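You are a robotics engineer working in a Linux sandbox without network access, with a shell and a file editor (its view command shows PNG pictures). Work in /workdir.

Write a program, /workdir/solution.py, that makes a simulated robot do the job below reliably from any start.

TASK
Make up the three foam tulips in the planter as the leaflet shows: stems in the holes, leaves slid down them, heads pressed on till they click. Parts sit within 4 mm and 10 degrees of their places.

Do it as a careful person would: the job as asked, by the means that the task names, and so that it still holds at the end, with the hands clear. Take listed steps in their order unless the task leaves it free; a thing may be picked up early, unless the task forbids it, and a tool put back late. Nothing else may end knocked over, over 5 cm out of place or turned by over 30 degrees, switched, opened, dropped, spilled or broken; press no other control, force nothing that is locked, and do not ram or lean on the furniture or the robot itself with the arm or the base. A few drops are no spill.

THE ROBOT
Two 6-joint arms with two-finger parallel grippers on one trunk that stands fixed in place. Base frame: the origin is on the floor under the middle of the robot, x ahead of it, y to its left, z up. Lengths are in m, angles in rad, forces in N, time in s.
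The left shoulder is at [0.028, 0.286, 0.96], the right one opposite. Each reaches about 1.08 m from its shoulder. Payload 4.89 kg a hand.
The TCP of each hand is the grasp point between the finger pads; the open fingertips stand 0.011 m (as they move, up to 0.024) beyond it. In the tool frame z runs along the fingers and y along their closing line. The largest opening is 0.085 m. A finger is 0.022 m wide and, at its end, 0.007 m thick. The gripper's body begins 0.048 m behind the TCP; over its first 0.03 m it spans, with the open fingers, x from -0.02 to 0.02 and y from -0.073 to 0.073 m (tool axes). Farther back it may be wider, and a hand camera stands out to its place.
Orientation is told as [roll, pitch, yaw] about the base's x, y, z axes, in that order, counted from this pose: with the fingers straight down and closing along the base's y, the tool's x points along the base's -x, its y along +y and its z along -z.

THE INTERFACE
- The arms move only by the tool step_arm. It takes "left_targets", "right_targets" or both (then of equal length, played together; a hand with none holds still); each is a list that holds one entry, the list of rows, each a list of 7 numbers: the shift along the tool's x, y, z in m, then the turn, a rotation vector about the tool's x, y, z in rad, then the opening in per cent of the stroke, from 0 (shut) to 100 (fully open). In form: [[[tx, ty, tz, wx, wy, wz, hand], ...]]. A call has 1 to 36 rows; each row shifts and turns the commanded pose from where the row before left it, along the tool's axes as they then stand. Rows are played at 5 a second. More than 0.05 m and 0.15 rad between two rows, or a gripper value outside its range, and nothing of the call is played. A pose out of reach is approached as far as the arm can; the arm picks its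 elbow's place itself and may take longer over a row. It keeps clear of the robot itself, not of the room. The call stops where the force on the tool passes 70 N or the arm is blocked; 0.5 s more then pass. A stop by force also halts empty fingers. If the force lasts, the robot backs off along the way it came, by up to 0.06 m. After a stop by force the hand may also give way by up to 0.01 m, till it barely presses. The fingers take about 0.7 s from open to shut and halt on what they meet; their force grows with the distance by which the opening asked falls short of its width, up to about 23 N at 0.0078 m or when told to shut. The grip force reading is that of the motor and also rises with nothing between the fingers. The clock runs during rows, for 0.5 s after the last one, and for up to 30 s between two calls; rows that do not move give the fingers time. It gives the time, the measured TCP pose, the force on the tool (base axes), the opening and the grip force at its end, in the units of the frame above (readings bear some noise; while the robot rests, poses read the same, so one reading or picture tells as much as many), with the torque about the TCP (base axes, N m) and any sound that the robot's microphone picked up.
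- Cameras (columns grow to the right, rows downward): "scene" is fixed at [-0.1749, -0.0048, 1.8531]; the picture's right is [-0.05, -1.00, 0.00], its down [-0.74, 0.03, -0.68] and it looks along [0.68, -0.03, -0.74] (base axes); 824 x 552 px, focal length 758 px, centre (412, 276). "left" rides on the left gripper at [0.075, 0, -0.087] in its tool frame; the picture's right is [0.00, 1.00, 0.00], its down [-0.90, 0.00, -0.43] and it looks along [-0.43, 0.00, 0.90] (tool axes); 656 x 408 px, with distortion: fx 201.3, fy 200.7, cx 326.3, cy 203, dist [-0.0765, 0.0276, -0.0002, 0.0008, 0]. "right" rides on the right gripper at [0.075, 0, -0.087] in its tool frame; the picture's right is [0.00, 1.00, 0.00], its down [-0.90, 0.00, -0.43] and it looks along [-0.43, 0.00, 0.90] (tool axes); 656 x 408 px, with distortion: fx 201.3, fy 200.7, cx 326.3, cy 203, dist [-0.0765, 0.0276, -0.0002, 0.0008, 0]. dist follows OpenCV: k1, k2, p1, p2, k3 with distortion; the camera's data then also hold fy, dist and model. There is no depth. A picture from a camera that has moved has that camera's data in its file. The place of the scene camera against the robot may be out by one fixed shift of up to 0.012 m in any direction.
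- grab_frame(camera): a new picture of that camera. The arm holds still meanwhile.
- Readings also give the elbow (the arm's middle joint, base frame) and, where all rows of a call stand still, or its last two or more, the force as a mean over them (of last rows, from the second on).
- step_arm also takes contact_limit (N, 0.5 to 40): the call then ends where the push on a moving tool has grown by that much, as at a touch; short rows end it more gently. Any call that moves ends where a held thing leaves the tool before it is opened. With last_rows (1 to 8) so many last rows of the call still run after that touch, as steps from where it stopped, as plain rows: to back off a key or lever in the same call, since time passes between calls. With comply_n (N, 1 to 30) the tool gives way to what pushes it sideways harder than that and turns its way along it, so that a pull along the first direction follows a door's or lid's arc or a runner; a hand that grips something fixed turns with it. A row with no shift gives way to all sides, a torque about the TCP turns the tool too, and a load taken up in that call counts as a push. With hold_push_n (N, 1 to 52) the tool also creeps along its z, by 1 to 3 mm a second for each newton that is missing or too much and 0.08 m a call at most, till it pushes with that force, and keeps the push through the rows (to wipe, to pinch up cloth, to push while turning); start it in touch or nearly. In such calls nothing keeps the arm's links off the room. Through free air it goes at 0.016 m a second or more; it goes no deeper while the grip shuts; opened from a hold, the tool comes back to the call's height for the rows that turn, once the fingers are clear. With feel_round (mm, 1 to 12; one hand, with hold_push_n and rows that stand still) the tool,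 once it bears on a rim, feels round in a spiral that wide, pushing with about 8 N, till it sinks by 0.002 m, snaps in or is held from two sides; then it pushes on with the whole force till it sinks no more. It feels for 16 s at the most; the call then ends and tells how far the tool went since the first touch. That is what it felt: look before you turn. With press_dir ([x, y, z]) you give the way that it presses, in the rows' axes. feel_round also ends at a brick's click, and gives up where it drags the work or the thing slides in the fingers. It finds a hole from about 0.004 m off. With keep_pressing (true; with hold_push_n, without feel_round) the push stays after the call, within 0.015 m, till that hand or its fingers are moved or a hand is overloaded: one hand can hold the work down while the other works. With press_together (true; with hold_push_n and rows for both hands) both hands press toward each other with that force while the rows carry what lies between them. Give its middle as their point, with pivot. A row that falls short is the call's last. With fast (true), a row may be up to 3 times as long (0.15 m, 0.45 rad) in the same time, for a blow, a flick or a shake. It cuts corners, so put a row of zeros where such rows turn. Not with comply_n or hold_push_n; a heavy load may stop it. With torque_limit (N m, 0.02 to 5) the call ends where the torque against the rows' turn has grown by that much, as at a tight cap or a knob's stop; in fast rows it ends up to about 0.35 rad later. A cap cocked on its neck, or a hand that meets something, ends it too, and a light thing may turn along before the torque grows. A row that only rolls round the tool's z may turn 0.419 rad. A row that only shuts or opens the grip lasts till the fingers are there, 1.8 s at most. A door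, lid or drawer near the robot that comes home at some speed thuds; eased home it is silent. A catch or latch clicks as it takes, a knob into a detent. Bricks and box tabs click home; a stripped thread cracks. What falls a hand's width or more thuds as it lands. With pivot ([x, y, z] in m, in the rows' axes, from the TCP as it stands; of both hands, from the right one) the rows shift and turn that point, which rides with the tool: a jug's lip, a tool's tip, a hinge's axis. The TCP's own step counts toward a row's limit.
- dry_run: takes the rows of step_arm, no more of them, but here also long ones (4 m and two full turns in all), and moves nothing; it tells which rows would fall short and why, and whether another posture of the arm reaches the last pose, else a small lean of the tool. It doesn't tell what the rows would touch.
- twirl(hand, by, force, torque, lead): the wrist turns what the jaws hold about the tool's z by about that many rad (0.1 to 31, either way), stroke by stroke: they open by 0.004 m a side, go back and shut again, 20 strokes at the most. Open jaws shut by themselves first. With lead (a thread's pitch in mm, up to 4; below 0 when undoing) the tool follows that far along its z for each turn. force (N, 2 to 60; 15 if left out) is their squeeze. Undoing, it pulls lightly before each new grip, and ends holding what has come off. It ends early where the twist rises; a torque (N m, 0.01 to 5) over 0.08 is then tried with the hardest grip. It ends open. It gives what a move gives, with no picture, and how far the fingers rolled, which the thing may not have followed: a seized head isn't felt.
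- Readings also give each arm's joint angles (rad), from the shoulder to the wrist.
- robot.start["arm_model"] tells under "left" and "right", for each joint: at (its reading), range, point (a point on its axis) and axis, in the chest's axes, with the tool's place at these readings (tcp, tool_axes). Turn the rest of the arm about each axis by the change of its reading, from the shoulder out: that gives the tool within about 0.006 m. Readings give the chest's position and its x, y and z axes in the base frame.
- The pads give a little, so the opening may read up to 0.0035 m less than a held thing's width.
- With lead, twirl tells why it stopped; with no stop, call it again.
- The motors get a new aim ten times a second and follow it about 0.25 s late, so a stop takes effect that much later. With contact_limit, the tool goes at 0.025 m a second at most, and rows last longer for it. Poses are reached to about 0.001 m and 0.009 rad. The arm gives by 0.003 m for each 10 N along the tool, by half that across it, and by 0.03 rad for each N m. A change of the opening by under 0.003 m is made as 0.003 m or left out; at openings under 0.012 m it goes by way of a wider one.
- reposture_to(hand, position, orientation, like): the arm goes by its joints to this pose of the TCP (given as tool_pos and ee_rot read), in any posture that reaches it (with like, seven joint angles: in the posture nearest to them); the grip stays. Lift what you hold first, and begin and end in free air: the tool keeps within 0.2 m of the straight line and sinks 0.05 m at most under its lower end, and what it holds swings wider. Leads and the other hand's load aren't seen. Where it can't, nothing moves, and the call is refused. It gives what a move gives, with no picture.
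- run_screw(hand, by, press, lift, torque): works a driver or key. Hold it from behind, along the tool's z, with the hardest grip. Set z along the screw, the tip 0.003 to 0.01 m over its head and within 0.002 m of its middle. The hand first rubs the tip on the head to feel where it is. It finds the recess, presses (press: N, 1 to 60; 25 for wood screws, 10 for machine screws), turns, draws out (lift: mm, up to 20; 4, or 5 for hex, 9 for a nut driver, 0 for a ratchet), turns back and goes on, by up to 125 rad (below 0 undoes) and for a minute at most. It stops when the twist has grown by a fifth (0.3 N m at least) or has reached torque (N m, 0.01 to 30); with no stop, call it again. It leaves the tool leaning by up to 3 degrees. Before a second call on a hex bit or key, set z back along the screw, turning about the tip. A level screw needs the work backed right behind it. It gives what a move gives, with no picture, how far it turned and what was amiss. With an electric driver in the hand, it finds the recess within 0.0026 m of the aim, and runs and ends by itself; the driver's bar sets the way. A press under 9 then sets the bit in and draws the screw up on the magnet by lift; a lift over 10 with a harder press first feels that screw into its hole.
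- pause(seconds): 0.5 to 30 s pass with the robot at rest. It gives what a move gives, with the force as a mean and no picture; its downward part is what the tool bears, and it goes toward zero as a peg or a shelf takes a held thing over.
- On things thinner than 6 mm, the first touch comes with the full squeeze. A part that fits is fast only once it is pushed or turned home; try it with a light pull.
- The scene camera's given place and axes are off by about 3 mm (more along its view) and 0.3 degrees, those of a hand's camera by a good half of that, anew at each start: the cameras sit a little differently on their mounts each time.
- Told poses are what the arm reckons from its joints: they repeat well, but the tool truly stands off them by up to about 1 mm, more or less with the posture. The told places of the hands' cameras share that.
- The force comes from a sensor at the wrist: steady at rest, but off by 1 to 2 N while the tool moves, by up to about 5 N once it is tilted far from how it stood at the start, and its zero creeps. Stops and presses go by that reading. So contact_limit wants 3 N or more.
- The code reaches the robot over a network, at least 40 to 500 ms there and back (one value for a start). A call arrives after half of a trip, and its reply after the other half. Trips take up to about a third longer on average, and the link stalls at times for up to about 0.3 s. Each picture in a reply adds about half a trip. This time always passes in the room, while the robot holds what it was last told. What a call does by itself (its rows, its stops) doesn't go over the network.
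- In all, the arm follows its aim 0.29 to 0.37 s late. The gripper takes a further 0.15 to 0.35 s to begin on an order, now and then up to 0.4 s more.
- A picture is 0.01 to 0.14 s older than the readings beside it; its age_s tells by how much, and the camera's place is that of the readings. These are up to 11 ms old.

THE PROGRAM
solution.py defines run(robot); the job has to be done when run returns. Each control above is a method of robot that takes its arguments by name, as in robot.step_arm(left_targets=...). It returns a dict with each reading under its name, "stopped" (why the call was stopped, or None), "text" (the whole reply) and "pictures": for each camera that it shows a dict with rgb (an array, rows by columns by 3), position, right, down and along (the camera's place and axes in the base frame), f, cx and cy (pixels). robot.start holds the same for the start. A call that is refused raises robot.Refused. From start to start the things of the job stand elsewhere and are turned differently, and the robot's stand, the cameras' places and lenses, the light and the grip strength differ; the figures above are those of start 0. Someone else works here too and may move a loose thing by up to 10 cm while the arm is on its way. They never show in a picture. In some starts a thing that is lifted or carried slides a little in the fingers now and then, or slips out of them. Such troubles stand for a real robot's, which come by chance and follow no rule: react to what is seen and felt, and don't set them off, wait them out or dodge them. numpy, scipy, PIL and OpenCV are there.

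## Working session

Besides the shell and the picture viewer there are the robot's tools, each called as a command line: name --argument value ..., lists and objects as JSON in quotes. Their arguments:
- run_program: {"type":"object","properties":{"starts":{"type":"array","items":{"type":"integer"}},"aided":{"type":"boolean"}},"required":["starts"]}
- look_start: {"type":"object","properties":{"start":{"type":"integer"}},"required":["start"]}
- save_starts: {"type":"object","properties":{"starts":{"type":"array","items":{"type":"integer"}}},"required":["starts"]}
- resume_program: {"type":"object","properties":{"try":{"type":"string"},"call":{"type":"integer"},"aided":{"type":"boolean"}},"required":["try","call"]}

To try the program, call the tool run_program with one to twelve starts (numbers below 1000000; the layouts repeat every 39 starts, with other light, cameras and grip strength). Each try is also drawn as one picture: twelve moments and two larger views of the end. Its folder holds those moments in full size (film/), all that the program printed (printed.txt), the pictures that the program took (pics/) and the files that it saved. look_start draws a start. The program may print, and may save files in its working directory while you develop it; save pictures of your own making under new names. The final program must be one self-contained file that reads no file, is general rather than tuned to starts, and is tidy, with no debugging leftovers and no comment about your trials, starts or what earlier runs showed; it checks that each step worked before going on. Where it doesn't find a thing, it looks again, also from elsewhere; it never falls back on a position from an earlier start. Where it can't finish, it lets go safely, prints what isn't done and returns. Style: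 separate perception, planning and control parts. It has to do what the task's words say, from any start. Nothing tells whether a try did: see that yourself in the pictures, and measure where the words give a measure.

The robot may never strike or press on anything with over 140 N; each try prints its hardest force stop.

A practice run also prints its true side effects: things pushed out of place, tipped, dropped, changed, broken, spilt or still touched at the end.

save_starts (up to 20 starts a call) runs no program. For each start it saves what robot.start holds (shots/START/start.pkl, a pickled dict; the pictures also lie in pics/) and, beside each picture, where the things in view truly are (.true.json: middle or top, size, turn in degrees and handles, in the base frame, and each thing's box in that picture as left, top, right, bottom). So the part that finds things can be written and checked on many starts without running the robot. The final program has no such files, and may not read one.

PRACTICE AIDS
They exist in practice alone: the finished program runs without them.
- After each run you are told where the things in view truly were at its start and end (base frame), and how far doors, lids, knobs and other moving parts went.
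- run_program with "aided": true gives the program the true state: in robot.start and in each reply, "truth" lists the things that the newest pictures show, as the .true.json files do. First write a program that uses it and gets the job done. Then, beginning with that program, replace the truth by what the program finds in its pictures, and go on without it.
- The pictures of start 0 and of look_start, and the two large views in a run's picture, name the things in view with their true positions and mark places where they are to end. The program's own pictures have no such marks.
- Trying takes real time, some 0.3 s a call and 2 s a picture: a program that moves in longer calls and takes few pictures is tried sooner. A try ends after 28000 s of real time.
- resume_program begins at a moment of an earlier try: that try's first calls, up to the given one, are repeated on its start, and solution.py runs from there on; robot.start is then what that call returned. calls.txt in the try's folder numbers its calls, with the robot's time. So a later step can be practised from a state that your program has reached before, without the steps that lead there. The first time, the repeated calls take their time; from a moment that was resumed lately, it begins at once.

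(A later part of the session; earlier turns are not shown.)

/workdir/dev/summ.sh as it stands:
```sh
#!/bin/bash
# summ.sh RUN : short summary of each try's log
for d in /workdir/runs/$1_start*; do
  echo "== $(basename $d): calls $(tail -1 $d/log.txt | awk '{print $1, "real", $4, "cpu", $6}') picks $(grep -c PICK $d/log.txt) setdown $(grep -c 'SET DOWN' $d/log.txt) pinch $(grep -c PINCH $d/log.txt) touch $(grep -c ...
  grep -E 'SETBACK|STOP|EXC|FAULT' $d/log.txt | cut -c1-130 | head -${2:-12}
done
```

run_program --starts '[101,25,26,27,28,30,31,32,33,34,35,36]' --aided true

```text
start 101: the program ran to its end; ended at 1189 s after 456 calls; force stops 0; side effects: none; picture: runs/015_start101/film.png
truly, at the start (base frame, m): tulip planter middle [0.524, -0.69, 0.749], turned -177.0 degrees; tulip stem middle [0.506, -0.817, 0.796], turned -90.0 degrees; tulip stem middle [0.568, -0.817, 0.796], turned -90.0 degrees; tulip stem middle [0.63, -0.817, 0.796], turned -90.0 degrees; tulip leaf sleeve middle [0.501, -0.266, 0.767], turned 48.0 degrees; tulip leaf sleeve middle [0.562, -0.523, 0.757], turned 75.0 degrees; tulip leaf sleeve middle [0.453, -0.204, 0.757], turned -165.0 degrees; tulip head middle [0.696, -0.276, 0.75], turned 127.0 degrees; tulip head middle [0.463, -0.515, 0.75], turned -124.0 degrees; tulip head middle [0.45, -0.446, 0.75], turned -176.0 degrees; leaf board middle [0.526, -0.29, 0.733], turned -90.0 degrees; stem rack middle [0.567, -0.815, 0.736], turned -90.0 degrees
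truly, at the end (base frame, m): tulip planter middle [0.524, -0.69, 0.749], turned -177.0 degrees; tulip stem middle [0.474, -0.693, 0.798], turned -91.0 degrees; tulip stem middle [0.524, -0.69, 0.818], turned -90.0 degrees; tulip stem middle [0.573, -0.687, 0.798], turned -78.0 degrees; tulip leaf sleeve middle [0.573, -0.687, 0.813], turned 67.0 degrees; tulip leaf sleeve middle [0.523, -0.69, 0.813], turned 75.0 degrees; tulip leaf sleeve middle [0.524, -0.691, 0.839], turned -105.0 degrees; tulip head middle [0.696, -0.276, 0.75], turned 127.0 degrees; tulip head middle [0.463, -0.515, 0.75], turned -124.0 degrees; tulip head middle [0.45, -0.446, 0.75], turned -176.0 degrees; leaflet middle [0.731, -0.542, 0.853], turned -92.0 degrees; stem rack middle [0.568, -0.815, 0.736], turned -90.0 degrees; flower board middle [0.526, -0.395, 0.73], turned -90.0 degrees
Setback: the leaf part does not show in its place
Setback: something is in the way of the leaf part
Setback: no leaf part is to be seen
Setback: no leaf part is to be seen
Setback: no leaf part is to be seen
Setback: no leaf part is to be seen
Setback: no leaf part is to be seen
Setback: no leaf part is to be seen
Setback: no leaf part is to be seen
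Setback: no leaf part is to be seen
Setback: no leaf part is to be seen
Setback: no leaf part is to be seen
Setback: no leaf part is to be seen
Setback: no leaf part is to be seen
Setback: no leaf part is to be seen
Setback: no leaf part is to be seen
Stopping: no more progress is being made
Not done: the leaf of tulip 3 is not fitted; the pink head of tulip 1 is not fitted; the white head of tulip 3 is not fitted; the yellow head of tulip 2 is not fitted.

start 25: the program ran to its end; ended at 884 s after 399 calls; force stops 0; side effects: none; picture: runs/015_start25/film.png
truly, at the start (base frame, m): tulip planter middle [0.781, -0.249, 0.749], turned 47.0 degrees; tulip stem middle [0.814, -0.381, 0.796], turned -78.0 degrees; tulip stem middle [0.874, -0.368, 0.796], turned -78.0 degrees; tulip stem middle [0.935, -0.355, 0.796], turned -78.0 degrees; tulip leaf sleeve middle [0.688, -0.075, 0.757], turned -40.0 degrees; tulip leaf sleeve middle [0.657, -0.246, 0.757], turned 108.0 degrees; tulip leaf sleeve middle [0.527, 0.188, 0.757], turned -158.0 degrees; tulip head middle [0.465, 0.126, 0.75], turned 36.0 degrees; tulip head middle [0.716, -0.19, 0.75], turned 132.0 degrees; tulip head middle [0.583, -0.147, 0.75], turned 23.0 degrees; leaf board middle [0.506, 0.025, 0.733], turned -45.0 degrees; flower board middle [0.581, -0.049, 0.73], turned -45.0 degrees; leaflet middle [0.803, 0.027, 0.853], turned -45.0 degrees; stem rack middle [0.873, -0.366, 0.736], turned -78.0 degrees
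truly, at the end (base frame, m): tulip planter middle [0.781, -0.249, 0.749], turned 47.0 degrees; tulip stem middle [0.815, -0.212, 0.798], turned -59.0 degrees; tulip stem middle [0.746, -0.285, 0.798], turned -73.0 degrees; tulip stem middle [0.78, -0.248, 0.818], turned -65.0 degrees; tulip leaf sleeve middle [0.746, -0.286, 0.813], turned -66.0 degrees; tulip leaf sleeve middle [0.781, -0.249, 0.813], turned 108.0 degrees; tulip leaf sleeve middle [0.815, -0.212, 0.813], turned 111.0 degrees; tulip head middle [0.814, -0.211, 0.884], turned 73.0 degrees; tulip head middle [0.779, -0.248, 0.904], turned -19.0 degrees; tulip head middle [0.745, -0.286, 0.884], turned 15.0 degrees
Setback: a move was stopped in row 15 (right hand): the held thing left the tool
Setback: the pink part is not in the hand
Setback: the planter may have been moved
Setback: the yellow part does not show in its place
The three tulips are made up.

start 26: the program ran to its end; ended at 1447 s after 500 calls; force stops 0; side effects: none; picture: runs/015_start26/film.png
truly, at the start (base frame, m): tulip planter middle [0.758, -0.081, 0.749], turned 127.0 degrees; tulip stem middle [0.861, -0.306, 0.796], turned -55.0 degrees; tulip stem middle [0.912, -0.271, 0.796], turned -55.0 degrees; tulip stem middle [0.963, -0.235, 0.796], turned -55.0 degrees; tulip leaf sleeve middle [0.64, 0.269, 0.757], turned 25.0 degrees; tulip leaf sleeve middle [0.489, 0.125, 0.767], turned 64.0 degrees; tulip leaf sleeve middle [0.414, 0.126, 0.757], turned 28.0 degrees; tulip head middle [0.73, -0.217, 0.75], turned 68.0 degrees; tulip head middle [0.654, -0.138, 0.75], turned 131.0 degrees; tulip head middle [0.484, -0.028, 0.75], turned -130.0 degrees; leaf board middle [0.501, 0.098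, 0.733], turned -46.0 degrees; flower board middle [0.581, 0.022, 0.73], turned -45.0 degrees; leaflet middle [0.841, 0.063, 0.853], turned -45.0 degrees
truly, at the end (base frame, m): tulip planter middle [0.758, -0.081, 0.749], turned 127.0 degrees; tulip stem middle [0.788, -0.121, 0.798], turned -49.0 degrees; tulip stem middle [0.727, -0.041, 0.798], turned -36.0 degrees; tulip stem middle [0.757, -0.08, 0.818], turned -44.0 degrees; tulip leaf sleeve middle [0.789, -0.121, 0.813], turned -164.0 degrees; tulip leaf sleeve middle [0.727, -0.041, 0.813], turned 14.0 degrees; tulip leaf sleeve middle [0.758, -0.081, 0.813], turned 15.0 degrees; tulip head middle [0.788, -0.122, 0.884], turned 73.0 degrees; tulip head middle [0.757, -0.08, 0.904], turned 98.0 degrees; tulip head middle [0.725, -0.041, 0.884], turned -138.0 degrees
Setback: the leaf part does not show in its place
Setback: something is in the way of the leaf part
Setback: the leaf part is no longer where it was
Setback: no leaf part is to be seen
Setback: no leaf part is to be seen
Setback: no leaf part is to be seen
Setback: no leaf part is to be seen
The three tulips are made up.

start 27: the program ran to its end; ended at 532 s after 256 calls; force stops 0; side effects: none; picture: runs/015_start27/film.png
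truly, at the start (base frame, m): tulip planter middle [0.801, -0.252, 0.749], turned -144.0 degrees; tulip stem middle [0.849, -0.381, 0.796], turned -60.0 degrees; tulip stem middle [0.903, -0.35, 0.796], turned -60.0 degrees; tulip stem middle [0.957, -0.319, 0.796], turned -60.0 degrees; tulip leaf sleeve middle [0.65, -0.21, 0.757], turned -85.0 degrees; tulip leaf sleeve middle [0.524, 0.013, 0.767], turned -31.0 degrees; tulip leaf sleeve middle [0.572, 0.186, 0.757], turned -51.0 degrees; tulip head middle [0.667, -0.083, 0.75], turned 151.0 degrees; tulip head middle [0.373, 0.081, 0.75], turned -147.0 degrees; tulip head middle [0.75, -0.164, 0.75], turned -110.0 degrees; leaf board middle [0.506, 0.025, 0.733], turned -45.0 degrees; stem rack middle [0.902, -0.349, 0.736], turned -60.0 degrees; flower board middle [0.581, -0.049, 0.73], turned -45.0 degrees; leaflet middle [0.841, -0.008, 0.853], turned -45.0 degrees
truly, at the end (base frame, m): tulip planter middle [0.801, -0.252, 0.749], turned -144.0 degrees; tulip stem middle [0.842, -0.223, 0.798], turned -40.0 degrees; tulip stem middle [0.76, -0.281, 0.798], turned -55.0 degrees; tulip stem middle [0.801, -0.253, 0.818], turned -53.0 degrees; tulip leaf sleeve middle [0.801, -0.252, 0.813], turned -84.0 degrees; tulip leaf sleeve middle [0.761, -0.282, 0.813], turned 101.0 degrees; tulip leaf sleeve middle [0.842, -0.223, 0.813], turned -79.0 degrees; tulip head middle [0.843, -0.223, 0.884], turned 128.0 degrees; tulip head middle [0.799, -0.254, 0.904], turned -173.0 degrees; tulip head middle [0.76, -0.28, 0.884], turned -132.0 degrees
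The three tulips are made up.

start 28: the program ran to its end; ended at 572 s after 257 calls; force stops 0; side effects: none; picture: runs/015_start28/film.png
truly, at the start (base frame, m): tulip planter middle [0.638, -0.138, 0.749], turned 157.0 degrees; tulip stem middle [0.794, -0.34, 0.796], turned -58.0 degrees; tulip stem middle [0.846, -0.307, 0.796], turned -58.0 degrees; tulip stem middle [0.899, -0.274, 0.796], turned -58.0 degrees; tulip leaf sleeve middle [0.393, 0.0, 0.757], turned -86.0 degrees; tulip leaf sleeve middle [0.477, 0.083, 0.767], turned -46.0 degrees; tulip leaf sleeve middle [0.591, 0.211, 0.757], turned 142.0 degrees; tulip head middle [0.498, -0.083, 0.76], turned -59.0 degrees; tulip head middle [0.757, -0.272, 0.75], turned -9.0 degrees; tulip head middle [0.801, -0.213, 0.75], turned -27.0 degrees; leaf board middle [0.477, 0.083, 0.733], turned -46.0 degrees; flower board middle [0.525, -0.013, 0.73], turned -41.0 degrees; leaflet middle [0.796, 0.027, 0.853], turned -45.0 degrees; stem rack middle [0.845, -0.306, 0.736], turned -58.0 degrees
truly, at the end (base frame, m): tulip planter middle [0.638, -0.138, 0.749], turned 157.0 degrees; tulip stem middle [0.591, -0.119, 0.798], turned -38.0 degrees; tulip stem middle [0.684, -0.158, 0.798], turned -37.0 degrees; tulip stem middle [0.637, -0.139, 0.818], turned -37.0 degrees; tulip leaf sleeve middle [0.638, -0.138, 0.813], turned -138.0 degrees; tulip leaf sleeve middle [0.592, -0.119, 0.813], turned -139.0 degrees; tulip leaf sleeve middle [0.684, -0.158, 0.813], turned 39.0 degrees; tulip head middle [0.683, -0.158, 0.884], turned -65.0 degrees; tulip head middle [0.636, -0.141, 0.904], turned 18.0 degrees; tulip head middle [0.591, -0.12, 0.884], turned -9.0 degrees
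The three tulips are made up.

start 30: the program ran to its end; ended at 1278 s after 446 calls; force stops 0; side effects: none; picture: runs/015_start30/film.png
truly, at the start (base frame, m): tulip planter middle [0.855, -0.263, 0.749], turned -145.0 degrees; tulip stem middle [0.884, -0.395, 0.796], turned -56.0 degrees; tulip stem middle [0.935, -0.361, 0.796], turned -56.0 degrees; tulip stem middle [0.987, -0.326, 0.796], turned -56.0 degrees; tulip leaf sleeve middle [0.685, 0.097, 0.757], turned -153.0 degrees; tulip leaf sleeve middle [0.558, 0.162, 0.757], turned 90.0 degrees; tulip leaf sleeve middle [0.715, -0.221, 0.757], turned -81.0 degrees; tulip head middle [0.784, -0.178, 0.75], turned -63.0 degrees; tulip head middle [0.756, -0.102, 0.75], turned -68.0 degrees; tulip head middle [0.68, -0.156, 0.75], turned -61.0 degrees; leaf board middle [0.577, 0.026, 0.733], turned -45.0 degrees; flower board middle [0.651, -0.049, 0.73], turned -45.0 degrees; leaflet middle [0.926, -0.037, 0.853], turned -46.0 degrees
truly, at the end (base frame, m): tulip planter middle [0.855, -0.263, 0.749], turned -145.0 degrees; tulip stem middle [0.669, 0.217, 0.723], turned 74.0 degrees; tulip stem middle [0.896, -0.236, 0.798], turned -51.0 degrees; tulip stem middle [0.815, -0.292, 0.798], turned -50.0 degrees; tulip leaf sleeve middle [0.685, 0.097, 0.757], turned -153.0 degrees; tulip leaf sleeve middle [0.558, 0.162, 0.757], turned 90.0 degrees; tulip leaf sleeve middle [0.715, -0.221, 0.757], turned -81.0 degrees; tulip head middle [0.784, -0.178, 0.75], turned -63.0 degrees; tulip head middle [0.756, -0.102, 0.75], turned -68.0 degrees; tulip head middle [0.68, -0.156, 0.75], turned -61.0 degrees
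Setback: no stem part is to be seen
Setback: the fingers missed the stem part
Setback: no stem part is to be seen
Setback: no stem part is to be seen
Setback: no stem part is to be seen
Setback: no stem part is to be seen
Setback: no stem part is to be seen
Setback: no stem part is to be seen
Setback: no stem part is to be seen
Setback: no stem part is to be seen
Stopping: no more progress is being made
Not done: the stem of tulip 2 is not fitted; the leaf of tulip 1 is not fitted; the leaf of tulip 3 is not fitted; the leaf of tulip 2 is not fitted; the pink head of tulip 1 is not fitted; the white head of tulip 3 is not fitted; the yellow head of tulip 2 is not fitted.

start 31: the program ran to its end; ended at 607 s after 276 calls; force stops 0; side effects: none; picture: runs/015_start31/film.png
truly, at the start (base frame, m): tulip planter middle [0.821, -0.236, 0.749], turned -137.0 degrees; tulip stem middle [0.905, -0.344, 0.796], turned -42.0 degrees; tulip stem middle [0.947, -0.297, 0.796], turned -42.0 degrees; tulip stem middle [0.988, -0.251, 0.796], turned -42.0 degrees; tulip leaf sleeve middle [0.467, 0.018, 0.767], turned 86.0 degrees; tulip leaf sleeve middle [0.56, 0.184, 0.757], turned 42.0 degrees; tulip leaf sleeve middle [0.449, 0.173, 0.757], turned 26.0 degrees; tulip head middle [0.652, 0.201, 0.75], turned 167.0 degrees; tulip head middle [0.658, -0.078, 0.75], turned -123.0 degrees; tulip head middle [0.763, -0.12, 0.75], turned -62.0 degrees; leaf board middle [0.542, 0.061, 0.733], turned -45.0 degrees; flower board middle [0.616, -0.013, 0.73], turned -45.0 degrees
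truly, at the end (base frame, m): tulip planter middle [0.821, -0.236, 0.749], turned -137.0 degrees; tulip stem middle [0.857, -0.202, 0.798], turned -30.0 degrees; tulip stem middle [0.784, -0.27, 0.798], turned -39.0 degrees; tulip stem middle [0.822, -0.237, 0.818], turned -33.0 degrees; tulip leaf sleeve middle [0.858, -0.202, 0.813], turned 108.0 degrees; tulip leaf sleeve middle [0.784, -0.27, 0.813], turned -76.0 degrees; tulip leaf sleeve middle [0.822, -0.236, 0.813], turned -76.0 degrees; tulip head middle [0.856, -0.202, 0.884], turned 115.0 degrees; tulip head middle [0.823, -0.238, 0.904], turned -83.0 degrees; tulip head middle [0.783, -0.27, 0.884], turned -69.0 degrees
The three tulips are made up.

start 32: the program ran to its end; ended at 558 s after 256 calls; force stops 0; side effects: none; picture: runs/015_start32/film.png
truly, at the start (base frame, m): tulip planter middle [0.762, -0.25, 0.749], turned -162.0 degrees; tulip stem middle [0.834, -0.379, 0.796], turned -70.0 degrees; tulip stem middle [0.893, -0.358, 0.796], turned -70.0 degrees; tulip stem middle [0.951, -0.336, 0.796], turned -70.0 degrees; tulip leaf sleeve middle [0.681, -0.189, 0.757], turned -145.0 degrees; tulip leaf sleeve middle [0.644, 0.184, 0.757], turned -3.0 degrees; tulip leaf sleeve middle [0.506, 0.038, 0.767], turned 71.0 degrees; tulip head middle [0.64, -0.101, 0.75], turned 86.0 degrees; tulip head middle [0.389, 0.059, 0.75], turned -172.0 degrees; tulip head middle [0.529, 0.158, 0.75], turned 130.0 degrees; leaf board middle [0.497, 0.012, 0.733], turned -45.0 degrees; flower board middle [0.581, -0.049, 0.73], turned -45.0 degrees; leaflet middle [0.84, -0.004, 0.853], turned -45.0 degrees; stem rack middle [0.891, -0.356, 0.736], turned -70.0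 degrees
truly, at the end (base frame, m): tulip planter middle [0.762, -0.25, 0.749], turned -162.0 degrees; tulip stem middle [0.809, -0.235, 0.798], turned -67.0 degrees; tulip stem middle [0.714, -0.265, 0.798], turned -65.0 degrees; tulip stem middle [0.762, -0.25, 0.818], turned -56.0 degrees; tulip leaf sleeve middle [0.762, -0.25, 0.813], turned -94.0 degrees; tulip leaf sleeve middle [0.715, -0.266, 0.813], turned 84.0 degrees; tulip leaf sleeve middle [0.81, -0.234, 0.813], turned 83.0 degrees; tulip head middle [0.809, -0.236, 0.884], turned 66.0 degrees; tulip head middle [0.761, -0.25, 0.904], turned 148.0 degrees; tulip head middle [0.714, -0.264, 0.884], turned 86.0 degrees
The three tulips are made up.

start 33: the program ran to its end; ended at 1064 s after 476 calls; force stops 0; side effects: none; picture: runs/015_start33/film.png
truly, at the start (base frame, m): tulip planter middle [0.717, -0.133, 0.749], turned -45.0 degrees; tulip stem middle [0.847, -0.406, 0.796], turned -42.0 degrees; tulip stem middle [0.889, -0.36, 0.796], turned -42.0 degrees; tulip stem middle [0.93, -0.314, 0.796], turned -42.0 degrees; tulip leaf sleeve middle [0.634, -0.208, 0.757], turned -114.0 degrees; tulip leaf sleeve middle [0.515, 0.168, 0.757], turned 78.0 degrees; tulip leaf sleeve middle [0.618, 0.17, 0.757], turned 9.0 degrees; tulip head middle [0.368, 0.076, 0.75], turned 122.0 degrees; tulip head middle [0.82, -0.298, 0.75], turned 36.0 degrees; tulip head middle [0.748, -0.272, 0.75], turned 146.0 degrees; leaf board middle [0.506, 0.026, 0.733], turned -45.0 degrees; flower board middle [0.581, -0.049, 0.73], turned -45.0 degrees; leaflet middle [0.849, -0.019, 0.853], turned -46.0 degrees
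truly, at the end (base frame, m): tulip planter middle [0.717, -0.133, 0.749], turned -45.0 degrees; tulip stem middle [0.681, -0.098, 0.798], turned -34.0 degrees; tulip stem middle [0.717, -0.132, 0.818], turned -152.0 degrees; tulip stem middle [0.752, -0.169, 0.798], turned -30.0 degrees; tulip leaf sleeve middle [0.682, -0.097, 0.813], turned 20.0 degrees; tulip leaf sleeve middle [0.716, -0.133, 0.813], turned 22.0 degrees; tulip leaf sleeve middle [0.752, -0.168, 0.813], turned 15.0 degrees; tulip head middle [0.68, -0.098, 0.884], turned 95.0 degrees; tulip head middle [0.717, -0.131, 0.904], turned 140.0 degrees; tulip head middle [0.753, -0.169, 0.884], turned 159.0 degrees
Setback: the planter may have been moved
Setback: the stem part does not show in its place
The three tulips are made up.

start 34: the program ran to its end; ended at 722 s after 296 calls; force stops 0; side effects: none; picture: runs/015_start34/film.png
truly, at the start (base frame, m): tulip planter middle [0.709, -0.183, 0.749], turned 135.0 degrees; tulip stem middle [0.785, -0.401, 0.796], turned -15.0 degrees; tulip stem middle [0.801, -0.341, 0.796], turned -15.0 degrees; tulip stem middle [0.816, -0.281, 0.796], turned -15.0 degrees; tulip leaf sleeve middle [0.407, 0.068, 0.757], turned 58.0 degrees; tulip leaf sleeve middle [0.517, 0.129, 0.757], turned 20.0 degrees; tulip leaf sleeve middle [0.474, -0.035, 0.767], turned -115.0 degrees; tulip head middle [0.649, -0.25, 0.75], turned 27.0 degrees; tulip head middle [0.615, -0.067, 0.76], turned -141.0 degrees; tulip head middle [0.583, -0.208, 0.75], turned -102.0 degrees; stem rack middle [0.799, -0.342, 0.736], turned -15.0 degrees; leaf board middle [0.471, -0.01, 0.733], turned -45.0 degrees; flower board middle [0.55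, -0.077, 0.73], turned -51.0 degrees; leaflet middle [0.834, -0.07, 0.853], turned -46.0 degrees
truly, at the end (base frame, m): tulip planter middle [0.709, -0.183, 0.749], turned 135.0 degrees; tulip stem middle [0.71, -0.184, 0.818], turned 8.0 degrees; tulip stem middle [0.744, -0.219, 0.798], turned -3.0 degrees; tulip stem middle [0.674, -0.148, 0.798], turned -9.0 degrees; tulip leaf sleeve middle [0.745, -0.218, 0.813], turned 16.0 degrees; tulip leaf sleeve middle [0.71, -0.183, 0.813], turned 20.0 degrees; tulip leaf sleeve middle [0.674, -0.148, 0.813], turned -159.0 degrees; tulip head middle [0.743, -0.219, 0.884], turned 29.0 degrees; tulip head middle [0.71, -0.184, 0.904], turned -156.0 degrees; tulip head middle [0.673, -0.149, 0.884], turned -96.0 degrees
The three tulips are made up.

start 35: the program ran to its end; ended at 860 s after 351 calls; force stops 0; side effects: none; picture: runs/015_start35/film.png
truly, at the start (base frame, m): tulip planter middle [0.755, -0.093, 0.749], turned -53.0 degrees; tulip stem middle [0.896, -0.35, 0.796], turned -25.0 degrees; tulip stem middle [0.922, -0.294, 0.796], turned -25.0 degrees; tulip stem middle [0.948, -0.237, 0.796], turned -25.0 degrees; tulip leaf sleeve middle [0.468, 0.103, 0.757], turned 29.0 degrees; tulip leaf sleeve middle [0.608, 0.089, 0.767], turned 84.0 degrees; tulip leaf sleeve middle [0.558, 0.21, 0.757], turned -8.0 degrees; tulip head middle [0.726, -0.251, 0.75], turned 126.0 degrees; tulip head middle [0.656, -0.132, 0.75], turned -2.0 degrees; tulip head middle [0.579, -0.041, 0.76], turned 72.0 degrees; leaf board middle [0.555, 0.067, 0.733], turned -43.0 degrees; flower board middle [0.609, -0.032, 0.73], turned -50.0 degrees; stem rack middle [0.92, -0.294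, 0.736], turned -25.0 degrees
truly, at the end (base frame, m): tulip planter middle [0.755, -0.093, 0.749], turned -53.0 degrees; tulip stem middle [0.755, -0.093, 0.818], turned 131.0 degrees; tulip stem middle [0.724, -0.053, 0.798], turned -5.0 degrees; tulip stem middle [0.784, -0.133, 0.798], turned -9.0 degrees; tulip leaf sleeve middle [0.754, -0.093, 0.813], turned 7.0 degrees; tulip leaf sleeve middle [0.724, -0.053, 0.813], turned -164.0 degrees; tulip leaf sleeve middle [0.785, -0.133, 0.813], turned 13.0 degrees; tulip head middle [0.722, -0.053, 0.884], turned 144.0 degrees; tulip head middle [0.756, -0.092, 0.904], turned -57.0 degrees; tulip head middle [0.783, -0.132, 0.884], turned 64.0 degrees
The three tulips are made up.

start 36: the program ran to its end; ended at 768 s after 341 calls; force stops 0; side effects: none; picture: runs/015_start36/film.png
truly, at the start (base frame, m): tulip planter middle [0.71, -0.143, 0.749], turned 133.0 degrees; tulip stem middle [0.817, -0.374, 0.796], turned -70.0 degrees; tulip stem middle [0.875, -0.352, 0.796], turned -70.0 degrees; tulip stem middle [0.934, -0.331, 0.796], turned -70.0 degrees; tulip leaf sleeve middle [0.612, 0.176, 0.757], turned -138.0 degrees; tulip leaf sleeve middle [0.444, 0.102, 0.757], turned -138.0 degrees; tulip leaf sleeve middle [0.515, 0.161, 0.757], turned 157.0 degrees; tulip head middle [0.579, -0.164, 0.75], turned -143.0 degrees; tulip head middle [0.769, -0.274, 0.75], turned 152.0 degrees; tulip head middle [0.649, -0.222, 0.75], turned -159.0 degrees; leaf board middle [0.506, 0.026, 0.733], turned -45.0 degrees; flower board middle [0.581, -0.049, 0.73], turned -45.0 degrees; stem rack middle [0.874, -0.351, 0.736], turned -70.0 degrees; leaflet middle [0.841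, -0.008, 0.853], turned -45.0 degrees
truly, at the end (base frame, m): tulip planter middle [0.71, -0.143, 0.749], turned 133.0 degrees; tulip stem middle [0.675, -0.106, 0.798], turned -48.0 degrees; tulip stem middle [0.743, -0.18, 0.798], turned -61.0 degrees; tulip stem middle [0.709, -0.142, 0.818], turned -59.0 degrees; tulip leaf sleeve middle [0.744, -0.18, 0.813], turned -162.0 degrees; tulip leaf sleeve middle [0.676, -0.106, 0.813], turned -162.0 degrees; tulip leaf sleeve middle [0.71, -0.143, 0.813], turned 19.0 degrees; tulip head middle [0.742, -0.18, 0.884], turned -117.0 degrees; tulip head middle [0.708, -0.142, 0.904], turned 178.0 degrees; tulip head middle [0.674, -0.107, 0.884], turned -153.0 degrees
Setback: the pink part is no longer where it was
Setback: a move was stopped in row 4 (right hand): the held thing left the tool
Setback: the pink part is not in the hand
The three tulips are made up.
```

```bash
cd /workdir; dev/summ.sh 015 4; grep -v '    mv' runs/015_start101/log.txt | awk '/PICK <leaf/{f=1} f' | sed -n 1,75p | cut -c1-150
```

```text
== 015_start101: calls 456 real 1746.53 cpu 325.91 picks 7 setdown 0 pinch 0 touch 0 enter 6 thud 0 | Not done: the leaf of tulip 3 is not fitted; the pink head of tulip 1 is not fitted; the white head 
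110 p31 SETBACK the leaf part does not show in its place
136 p41 SETBACK something is in the way of the leaf part
197 p60 SETBACK no leaf part is to be seen
218 p69 SETBACK no leaf part is to be seen
== 015_start25: calls 399 real 1311.68 cpu 87.52 picks 12 setdown 1 pinch 1 touch 3 enter 11 thud 0 | The three tulips are made up.
158 p46 SETBACK a move was stopped in row 15 (right hand): the held thing left the tool
162 p47 SETBACK the pink part is not in the hand
291 p83 SETBACK the planter may have been moved
322 p96 SETBACK the yellow part does not show in its place
== 015_start26: calls 500 real 1924.34 cpu 212.75 picks 14 setdown 2 pinch 0 touch 3 enter 11 thud 0 | The three tulips are made up.
129 p36 SETBACK the leaf part does not show in its place
156 p46 SETBACK something is in the way of the leaf part
214 p67 SETBACK the leaf part is no longer where it was
254 p81 SETBACK no leaf part is to be seen
== 015_start27: calls 256 real 936.55 cpu 41.46 picks 9 setdown 0 pinch 0 touch 3 enter 9 thud 0 | The three tulips are made up.
== 015_start28: calls 257 real 966.43 cpu 41.33 picks 9 setdown 0 pinch 0 touch 3 enter 11 thud 0 | The three tulips are made up.
== 015_start30: calls 446 real 1699.29 cpu 323.43 picks 8 setdown 5 pinch 0 touch 0 enter 6 thud 0 | Not done: the stem of tulip 2 is not fitted; the leaf of tulip 1 is not fitted; the leaf of tulip 3 
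155 p47 SETBACK no stem part is to be seen
217 p68 SETBACK the fingers missed the stem part
238 p77 SETBACK no stem part is to be seen
326 p108 SETBACK no stem part is to be seen
== 015_start31: calls 276 real 997.30 cpu 56.06 picks 9 setdown 0 pinch 3 touch 3 enter 9 thud 0 | The three tulips are made up.
== 015_start32: calls 256 real 979.77 cpu 41.90 picks 9 setdown 0 pinch 0 touch 3 enter 9 thud 0 | The three tulips are made up.
== 015_start33: calls 476 real 1549.87 cpu 130.67 picks 13 setdown 3 pinch 1 touch 6 enter 10 thud 0 | The three tulips are made up.
144 p46 SETBACK the planter may have been moved
175 p59 SETBACK the stem part does not show in its place
== 015_start34: calls 296 real 1089.24 cpu 54.50 picks 10 setdown 1 pinch 0 touch 3 enter 9 thud 0 | The three tulips are made up.
== 015_start35: calls 351 real 1258.92 cpu 79.15 picks 11 setdown 2 pinch 1 touch 5 enter 9 thud 1 | The three tulips are made up.
== 015_start36: calls 341 real 1177.78 cpu 74.89 picks 12 setdown 1 pinch 0 touch 3 enter 9 thud 1 | The three tulips are made up.
151 p45 SETBACK the pink part is no longer where it was
214 p66 SETBACK a move was stopped in row 4 (right hand): the held thing left the tool
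218 p67 SETBACK the pink part is not in the hand
 90 p26 PICK <leaf e[-0.3 -1.1 -0.8] t0.3/0.0 y-0.5> 0.10 slant 0.00 w 19.00
 93 p27   refit 0.81 1.00 <leaf e[0.6 -0.6 -0.6] t0.1/0.0 y-0.3>
 99 p28   held 0.83 None 16.10 <leaf e[1.1 0.2 -0.6] t0.4/0.0 y-0.0> d [0.2 -0.2 0.1]
101 p29   held 0.48 None 15.10 <leaf e[2.7 0.1 21.8] t1.0/12.0 y-3.2> d [2.0 0.3 -0.7]
101 p29   planter 0.90 [0.1 -0.7 -0.0] 0.11
101 p29   stem 0.66 <stem e[0.2 -0.9 0.3] t0.2/0.0>
103 p30   held 0.73 None 16.10 <leaf e[2.0 -0.8 -1.2] t8.4/11.0 y-2.5> d [4.0 -2.9 -20.2]
103 p30   planter 0.90 [0.3 -0.5 -0.0] -0.01
103 p30   stem 0.78 <stem e[0.2 -0.9 0.3] t0.2/0.0>
106 p30   ENTER 0.00 11.15
107 p30   HOME 28.43 False
110 p31   measure ('leaf', 1) 0.21 [0.6] <leaf e[-0.2 -0.0 -145.3] t1.0/3.0 y-0.5> off 1.62 2.28
110 p31 SETBACK the leaf part does not show in its place
122 p36 planter q 0.76
130 p40   planter 0.75 [0.3 0.7 -0.0] -0.14
130 p40 planter <planter e[-0.9 -0.2 0.3] t0.0/0.0 y0.4>
130 p40   measure ('leaf', 1) 0.08 [0.5 0.2 0.2 0.4] <leaf e[-12.2 35.8 -78.1] t0.3/12.0 y-22.1> off 2.14 -89.45
130 p40   cand yellow 0.60 0.74 <yellow e[0.2 -0.7 -0.9] t0.8/0.0>
130 p40   cand pink 0.60 0.76 <pink e[-0.4 -1.9 -0.3] t0.7/0.0>
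130 p40   cand white 0.60 0.66 <white e[0.7 -1.2 -1.0] t0.7/0.0>
130 p40   cand leaf 0.60 0.78 <leaf e[-0.1 -2.2 -0.8] t0.6/0.0 y-0.3>
130 p40   cand leaf 0.50 0.57 <leaf e[0.4 -1.4 -1.1] t0.3/0.0 y-0.2>
130 p40 stock <rack e[-4.1 0.1 0.0] t0.0/0.0> <board e[-4.1 -2.9 3.0] t0.0/0.0> <board e[-2.1 -2.6 0.0] t0.0/0.0> <yellow e[0.2 -0.7 -0.9] t0.8/0.0> <
130 p40 PICK <leaf e[-0.1 -2.2 -0.8] t0.6/0.0 y-0.3> 0.16 slant 0.00 w 19.00
133 p41   refit 0.59 0.97 <leaf e[0.0 -1.5 -0.8] t0.4/0.0 y2.2>
136 p41 SETBACK something is in the way of the leaf part
148 p46 planter q 0.87
157 p50   planter 0.78 [-0.1 0.4 -0.0] -0.05
157 p50 planter <planter e[-1.0 -0.7 0.3] t0.0/0.0 y0.3>
157 p50   measure ('leaf', 1) 0.09 [0.6 0.2 0.2 0.4] <leaf e[-12.1 34.5 -77.9] t0.4/13.0 y-20.8> off 2.38 -88.17
157 p50   cand yellow 0.60 0.81 <yellow e[0.1 -0.4 -1.5] t0.8/0.0>
157 p50   cand pink 0.60 0.63 <pink e[-1.6 -2.0 0.6] t0.2/0.0>
157 p50   cand white 0.60 0.74 <white e[0.3 -1.1 -1.5] t0.5/0.0>
157 p50   cand leaf 0.60 0.77 <leaf e[0.1 -0.7 -1.1] t0.9/0.0 y0.5>
157 p50   cand leaf 0.60 0.75 <leaf e[0.1 -1.6 -1.5] t0.4/0.0 y0.1>
157 p50 stock <rack e[-4.1 0.1 0.0] t0.0/0.0> <board e[-4.1 -5.9 3.0] t0.0/0.0> <board e[-4.1 -8.9 0.0] t0.0/0.0> <yellow e[0.1 -0.4 -1.5] t0.8/0.0> <
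157 p50 PICK <leaf e[0.1 -1.6 -1.5] t0.4/0.0 y0.1> 0.18 slant 0.00 w 19.00
160 p51   refit 0.61 0.97 <leaf e[-0.3 -0.8 -1.5] t0.2/0.0 y0.7>
166 p52   held 0.67 None 18.40 <leaf e[0.3 -0.7 -2.1] t1.5/0.0 y-5.9> d [-0.3 0.2 0.1]
168 p53   held 0.67 None 18.40 <leaf e[1.2 -0.6 -1.8] t0.7/2.0 y-7.2> d [-0.2 0.2 0.1]
168 p53   planter 0.91 [-0.2 0.5 -0.0] -0.03
168 p53   stem 0.51 <stem e[0.1 -0.7 0.2] t2.0/2.0>
170 p54   held 0.66 None 18.40 <leaf e[-0.0 -0.7 -1.9] t0.1/2.0 y-7.5> d [-0.4 -0.0 -0.1]
170 p54   planter 0.87 [-0.2 0.4 -0.0] -0.04
170 p54   stem 0.71 <stem e[0.1 -0.6 0.2] t2.2/2.0>
174 p54   ENTER 0.00 10.90
175 p54   HOME 27.49 False
178 p55   measure ('leaf', 1) 0.45 [1.0] <leaf e[0.2 -1.0 0.6] t0.3/0.0 y-0.2> off 0.45 7.44
178 p55 PICK <leaf e[0.1 -0.7 -1.1] t0.9/0.0 y0.5> 0.57 slant 0.00 w 19.00
180 p56   refit 0.72 0.97 <leaf e[0.6 -0.2 -1.0] t0.8/0.0 y1.1>
187 p57   held 0.67 None 16.30 <leaf e[0.8 -0.6 -1.5] t0.6/1.0 y0.1> d [0.8 -0.4 0.1]
189 p58   held 0.88 None 16.30 <leaf e[-0.3 -0.2 -1.8] t0.4/0.0 y-0.1> d [-0.5 -0.0 -0.1]
189 p58   planter 0.91 [-0.1 0.2 -0.0] 0.02
189 p58   stem 0.66 <stem e[0.3 -1.3 0.3] t0.8/0.0>
191 p59   held 0.90 None 16.30 <leaf e[-0.4 -0.6 -2.2] t0.3/0.0 y-0.6> d [-0.2 -0.1 -0.1]
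191 p59   planter 0.89 [-0.1 0.4 -0.0] 0.02
191 p59   stem 0.81 <stem e[0.1 -1.3 0.3] t0.8/0.0>
193 p59   ENTER 0.00 10.93
194 p59   HOME 27.84 False
197 p60   measure ('leaf', 0) 0.82 [1.0] <leaf e[-0.2 -1.3 0.1] t0.4/0.0 y0.2> off 0.90 -0.12
197 p60 SETBACK no leaf part is to be seen
209 p65 planter q 0.84
218 p69   planter 0.69 [0.1 0.2 -0.0] 0.02
218 p69 planter <planter e[-0.7 -0.7 0.3] t0.0/0.0 y0.2>
218 p69   cand yellow 0.60 0.78 <yellow e[0.1 -0.8 -0.7] t0.9/0.0>
218 p69   cand pink 0.60 0.73 <pink e[-1.7 -2.2 1.2] t0.1/0.0>
218 p69   cand white 0.60 0.70 <white e[0.6 -1.2 -1.0] t0.8/0.0>
218 p69 stock <rack e[-4.1 0.1 0.0] t0.0/0.0> <board e[-4.1 -5.9 0.0] t0.0/0.0> <board e[-1.1 -5.9 3.0] t0.0/0.0> <yellow e[0.1 -0.8 -0.7] t0.9/0.0> <
218 p69 SETBACK no leaf part is to be seen
229 p74 planter q 0.77
237 p78   planter 0.74 [0.0 0.7 -0.0] -0.00
237 p78 planter <planter e[-0.8 -0.2 0.3] t0.0/0.0 y0.2>
237 p78   cand yellow 0.60 0.74 <yellow e[0.1 -0.6 -0.9] t0.9/0.0>
237 p78   cand pink 0.60 0.76 <pink e[-0.6 -1.9 0.1] t1.0/0.0>
237 p78   cand white 0.60 0.65 <white e[1.0 -1.0 -1.3] t0.8/0.0>
```

```bash
cd /workdir; awk '$1>=99 && $1<=112' runs/015_start101/log.txt | cut -c1-170; echo; grep -v '    mv' runs/015_start26/log.txt | awk '$1>=100 && $1<=260' | grep -v cand | cut -c1-150; cat dev/t20.py
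```

```text
 99 p28   held 0.83 None 16.10 <leaf e[1.1 0.2 -0.6] t0.4/0.0 y-0.0> d [0.2 -0.2 0.1]
100 p28     mv 29  e [0.6 0.3 -0.3] 0.40 F [-0.6 0.4 0.5] gap 15.10 9.10 t 199.70  
101 p29   held 0.48 None 15.10 <leaf e[2.7 0.1 21.8] t1.0/12.0 y-3.2> d [2.0 0.3 -0.7]
101 p29   planter 0.90 [0.1 -0.7 -0.0] 0.11
101 p29   stem 0.66 <stem e[0.2 -0.9 0.3] t0.2/0.0>
102 p29     mv 7 6 e [-0.1 -0.7 -0.3] 0.45 F [-1.9 0.2 0.4] gap 16.10 9.40 t 202.40  
103 p30   held 0.73 None 16.10 <leaf e[2.0 -0.8 -1.2] t8.4/11.0 y-2.5> d [4.0 -2.9 -20.2]
103 p30   planter 0.90 [0.3 -0.5 -0.0] -0.01
103 p30   stem 0.78 <stem e[0.2 -0.9 0.3] t0.2/0.0>
104 p30     mv 5 3.50 e [0.4 0.7 -0.1] 0.35 F [-1.1 0.5 -0.4] gap 16.10 9.50 t 204.70  
105 p30     mv 2  e [-0.4 -0.3 -0.1] 0.28 F [-1.6 0.3 0.2] gap 16.10 9.10 t 205.90  
106 p30     mv 9 3.50 e [-0.4 -0.4 -0.1] 0.24 F [-1.2 0.5 0.7] gap 16.10 9.50 t 208.40  
106 p30   ENTER 0.00 11.15
107 p30     mv 12 4 e [0.3 0.5 -0.4] 0.27 F [-0.5 0.3 0.7] gap 16.10 9.40 t 211.60  
107 p30   HOME 28.43 False
108 p30     mv 2  e [0.1 -0.1 0.0] 0.00 F [0.0 -0.3 0.8] gap 31.20 0.00 t 213.10  
109 p30     mv 5  e [-0.0 0.4 -0.5] 0.00 F [-0.5 0.0 -0.7] gap 31.20 0.00 t 214.90  
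110 p31   measure ('leaf', 1) 0.21 [0.6] <leaf e[-0.2 -0.0 -145.3] t1.0/3.0 y-0.5> off 1.62 2.28
110 p31 SETBACK the leaf part does not show in its place
111 p31     mv 9 15 e [-0.4 -0.8 -0.5] 0.00 F [-1.4 0.2 -0.1] gap 31.20 0.10 t 218.00  
112 p31     mv 2  e [0.0 0.0 0.2] 0.00 F [-2.0 0.1 0.0] gap 85.20 0.10 t 219.90  

101 p29   held 0.83 None 16.00 <leaf e[1.4 0.5 -0.3] t0.4/1.0 y-0.2> d [-0.1 0.5 0.0]
101 p29   planter 0.89 [0.5 0.7 -0.0] -0.31
101 p29   stem 0.55 <stem e[0.4 0.0 0.2] t0.9/1.0>
103 p30   held 0.85 None 16.00 <leaf e[0.6 0.8 -0.6] t0.3/0.0 y-0.3> d [0.2 -0.0 0.1]
103 p30   planter 0.89 [0.8 0.2 -0.0] -0.02
103 p30   stem 0.67 <stem e[0.5 0.0 0.2] t0.8/1.0>
105 p30   ENTER 0.00 10.75
106 p30   HOME 27.58 False
109 p31   measure ('leaf', 1) 0.81 [1.0] <leaf e[0.6 0.1 0.6] t0.3/0.0 y0.6> off 0.48 1.19
109 p31 PICK <leaf e[0.5 -0.2 -0.4] t0.3/0.0 y-0.5> 0.52 slant 0.00 w 19.00
111 p32   refit 0.79 0.97 <leaf e[0.3 0.1 -0.3] t0.1/0.0 y-0.6>
117 p33   held 0.70 None 15.60 <leaf e[-0.2 -0.6 -2.6] t8.9/10.0 y-0.4> d [-4.8 2.6 -14.8]
119 p34   held 0.75 None 15.60 <leaf e[-0.4 0.7 -1.9] t0.4/3.0 y-2.3> d [0.4 0.8 0.2]
119 p34   planter 0.79 [0.2 0.8 -0.0] -0.20
119 p34   stem 0.69 <stem e[0.3 0.3 0.2] t1.2/1.0>
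121 p35   held 0.75 None 15.60 <leaf e[-0.5 0.7 -2.1] t0.2/3.0 y-2.1> d [0.1 0.1 0.1]
121 p35   planter 0.79 [0.3 0.5 -0.0] -0.21
121 p35   stem 0.74 <stem e[0.5 0.2 0.2] t1.4/1.0>
125 p35   ENTER 0.00 10.72
126 p35   HOME 28.44 False
129 p36   measure ('leaf', 0) 0.15 [0.5] <leaf e[31.1 -39.6 1.5] t0.2/0.0 y14.7> off 0.96 15.25
129 p36 SETBACK the leaf part does not show in its place
141 p41 planter q 0.81
150 p45   planter 0.83 [0.5 -0.6 -0.0] 0.06
150 p45 planter <planter e[-0.3 -0.2 0.2] t0.0/0.0 y0.3>
150 p45   measure ('leaf', 0) 0.05 [0.1 0.5 0.5 0.3] <leaf e[28.1 -40.7 1.6] t1.1/0.0 y-87.3> off 2.18 -86.57
150 p45 stock <rack e[-1.5 2.2 0.0] t0.0/0.0> <board e[-1.1 -1.0 3.0] t0.0/0.0> <board e[1.6 -5.3 0.0] t0.0/0.0> <yellow e[1.3 -0.3 -0.7] t0.5/0.0> <p
150 p45 PICK <leaf e[1.0 -1.3 -0.2] t0.2/0.0 y1.2> 2.13 slant 30.00 w 19.00
153 p46   refit 0.61 1.00 <leaf e[3.4 1.7 -1.2] t1.6/5.0 y3.5>
156 p46 SETBACK something is in the way of the leaf part
168 p51 planter q 0.86
177 p55   planter 0.82 [-0.2 -0.3 -0.0] 0.01
177 p55 planter <planter e[-0.1 0.1 0.2] t0.0/0.0 y0.4>
177 p55   measure ('leaf', 0) 0.15 [0.1 0.7 0.7 0.8] <leaf e[25.2 -16.2 -1.9] t0.2/0.0 y-81.1> off 2.62 -80.51
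177 p55 stock <rack e[-1.5 2.2 0.0] t0.0/0.0> <board e[1.0 -3.1 3.0] t0.0/0.0> <board e[2.6 -4.9 0.0] t0.0/0.0> <yellow e[1.4 -0.1 -1.0] t1.0/0.0> <pi
177 p55 PICK <leaf e[0.9 1.7 -1.7] t87.5/87.0> 17.75 slant 121.47 w 54.73
180 p56   refit 0.79 0.91 <leaf e[2.4 -0.2 -1.5] t87.3/87.0>
186 p57   held 0.60 None 56.40 <leaf e[5.0 -0.6 -2.5] t86.4/87.0> d [-0.5 0.8 -1.3]
189 p57 SET DOWN <leaf e[-90.0 40.3 -75.7] t86.5/87.0> -0.00
202 p62 planter q 0.86
211 p66   planter 0.80 [-0.1 -0.4 -0.0] -0.10
211 p66 planter <planter e[-0.2 0.0 0.2] t0.0/0.0 y0.5>
211 p66 stock <rack e[-1.5 2.2 0.0] t0.0/0.0> <board e[1.0 -3.1 3.0] t0.0/0.0> <board e[2.6 -4.9 0.0] t0.0/0.0> <yellow e[1.3 -0.2 -1.1] t0.8/0.0> <pi
211 p66 PICK <leaf e[-0.5 0.3 -0.6] t83.2/87.0> 5.32 slant 60.00 w 19.00
214 p67   refit 0.00 0.00 <leaf e[65.4 50.4 -0.6] t83.2/87.0>
214 p67 SETBACK the leaf part is no longer where it was
226 p72 planter q 0.81
235 p76   planter 0.79 [0.3 -0.4 -0.0] 0.07
235 p76 planter <planter e[-0.0 -0.1 0.2] t0.0/0.0 y0.3>
235 p76 stock <rack e[-1.5 2.2 0.0] t0.0/0.0> <board e[-1.1 -1.0 3.0] t0.0/0.0> <board e[3.8 -3.3 0.0] t0.0/0.0> <yellow e[1.4 -0.3 -0.6] t0.5/0.0> <p
235 p76 PICK <leaf e[0.3 0.2 -0.4] t86.6/87.0> 3.42 slant 40.00 w 19.00
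238 p77   refit 0.90 1.00 <leaf e[0.8 0.0 -0.3] t86.7/87.0>
244 p78   held 0.86 None 23.20 <leaf e[1.2 0.3 -1.0] t86.7/87.0> d [0.8 0.8 0.0]
246 p79   held 0.71 None 23.20 <leaf e[0.6 0.0 -0.1] t0.8/1.0 y-1.8> d [1.0 -0.2 -1.4]
246 p79   planter 0.85 [0.1 -0.4 -0.0] 0.14
246 p79   stem 0.69 <stem e[0.6 -0.8 0.2] t0.6/0.0>
248 p80   held 0.77 None 23.20 <leaf e[0.6 -1.1 -0.4] t0.7/1.0 y-1.6> d [0.2 -0.0 -0.2]
248 p80   planter 0.82 [-0.0 -0.4 -0.0] 0.07
248 p80   stem 0.78 <stem e[0.8 -0.8 0.2] t0.5/0.0>
250 p80   ENTER 0.00 10.54
251 p80   HOME 27.14 False
254 p81   measure ('leaf', 0) 0.67 [1.0] <leaf e[0.8 0.2 0.8] t0.4/0.0 y-1.3> off 0.48 3.40
254 p81 SETBACK no leaf part is to be seen
from rec import *
def crop(v,items=(),k=2.4,c=(326,215),r=(66,100)):
    M=np.array([[-1/k,0,c[0]+r[0]],[0,-1/k,c[1]+r[1]]]); im=cv2.warpAffine((255*(v.rgb/255)**.7).astype(np.uint8),M,(int(2*r[0]*k),int(2*r[1]*k)),flags=cv2.INTER_CUBIC|cv2.WARP_INVERSE_MAP)
    for t in items:
        pts,n,col=outline(v,t.shape,t.place,())
        for q in (np.add(c,r)-v.project(pts))*k: cv2.circle(im,tuple(np.round(q).astype(int)),1,(255,0,0),-1)
    return im
if __name__=='__main__':
    ims=[]
    for a in sys.argv[1:]:
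        d,i=a.split(':'); R=Rec(d); v=R.view(int(i)); p=v.p
        im=crop(v,[Thing('',PARTS[p['name']],p['held'])] if 'held' in p else []); cv2.putText(im,a[-10:],(4,14),0,.45,(255,255,0),1); ims.append(im)
    C.save('a',C.grid(ims,4))
```

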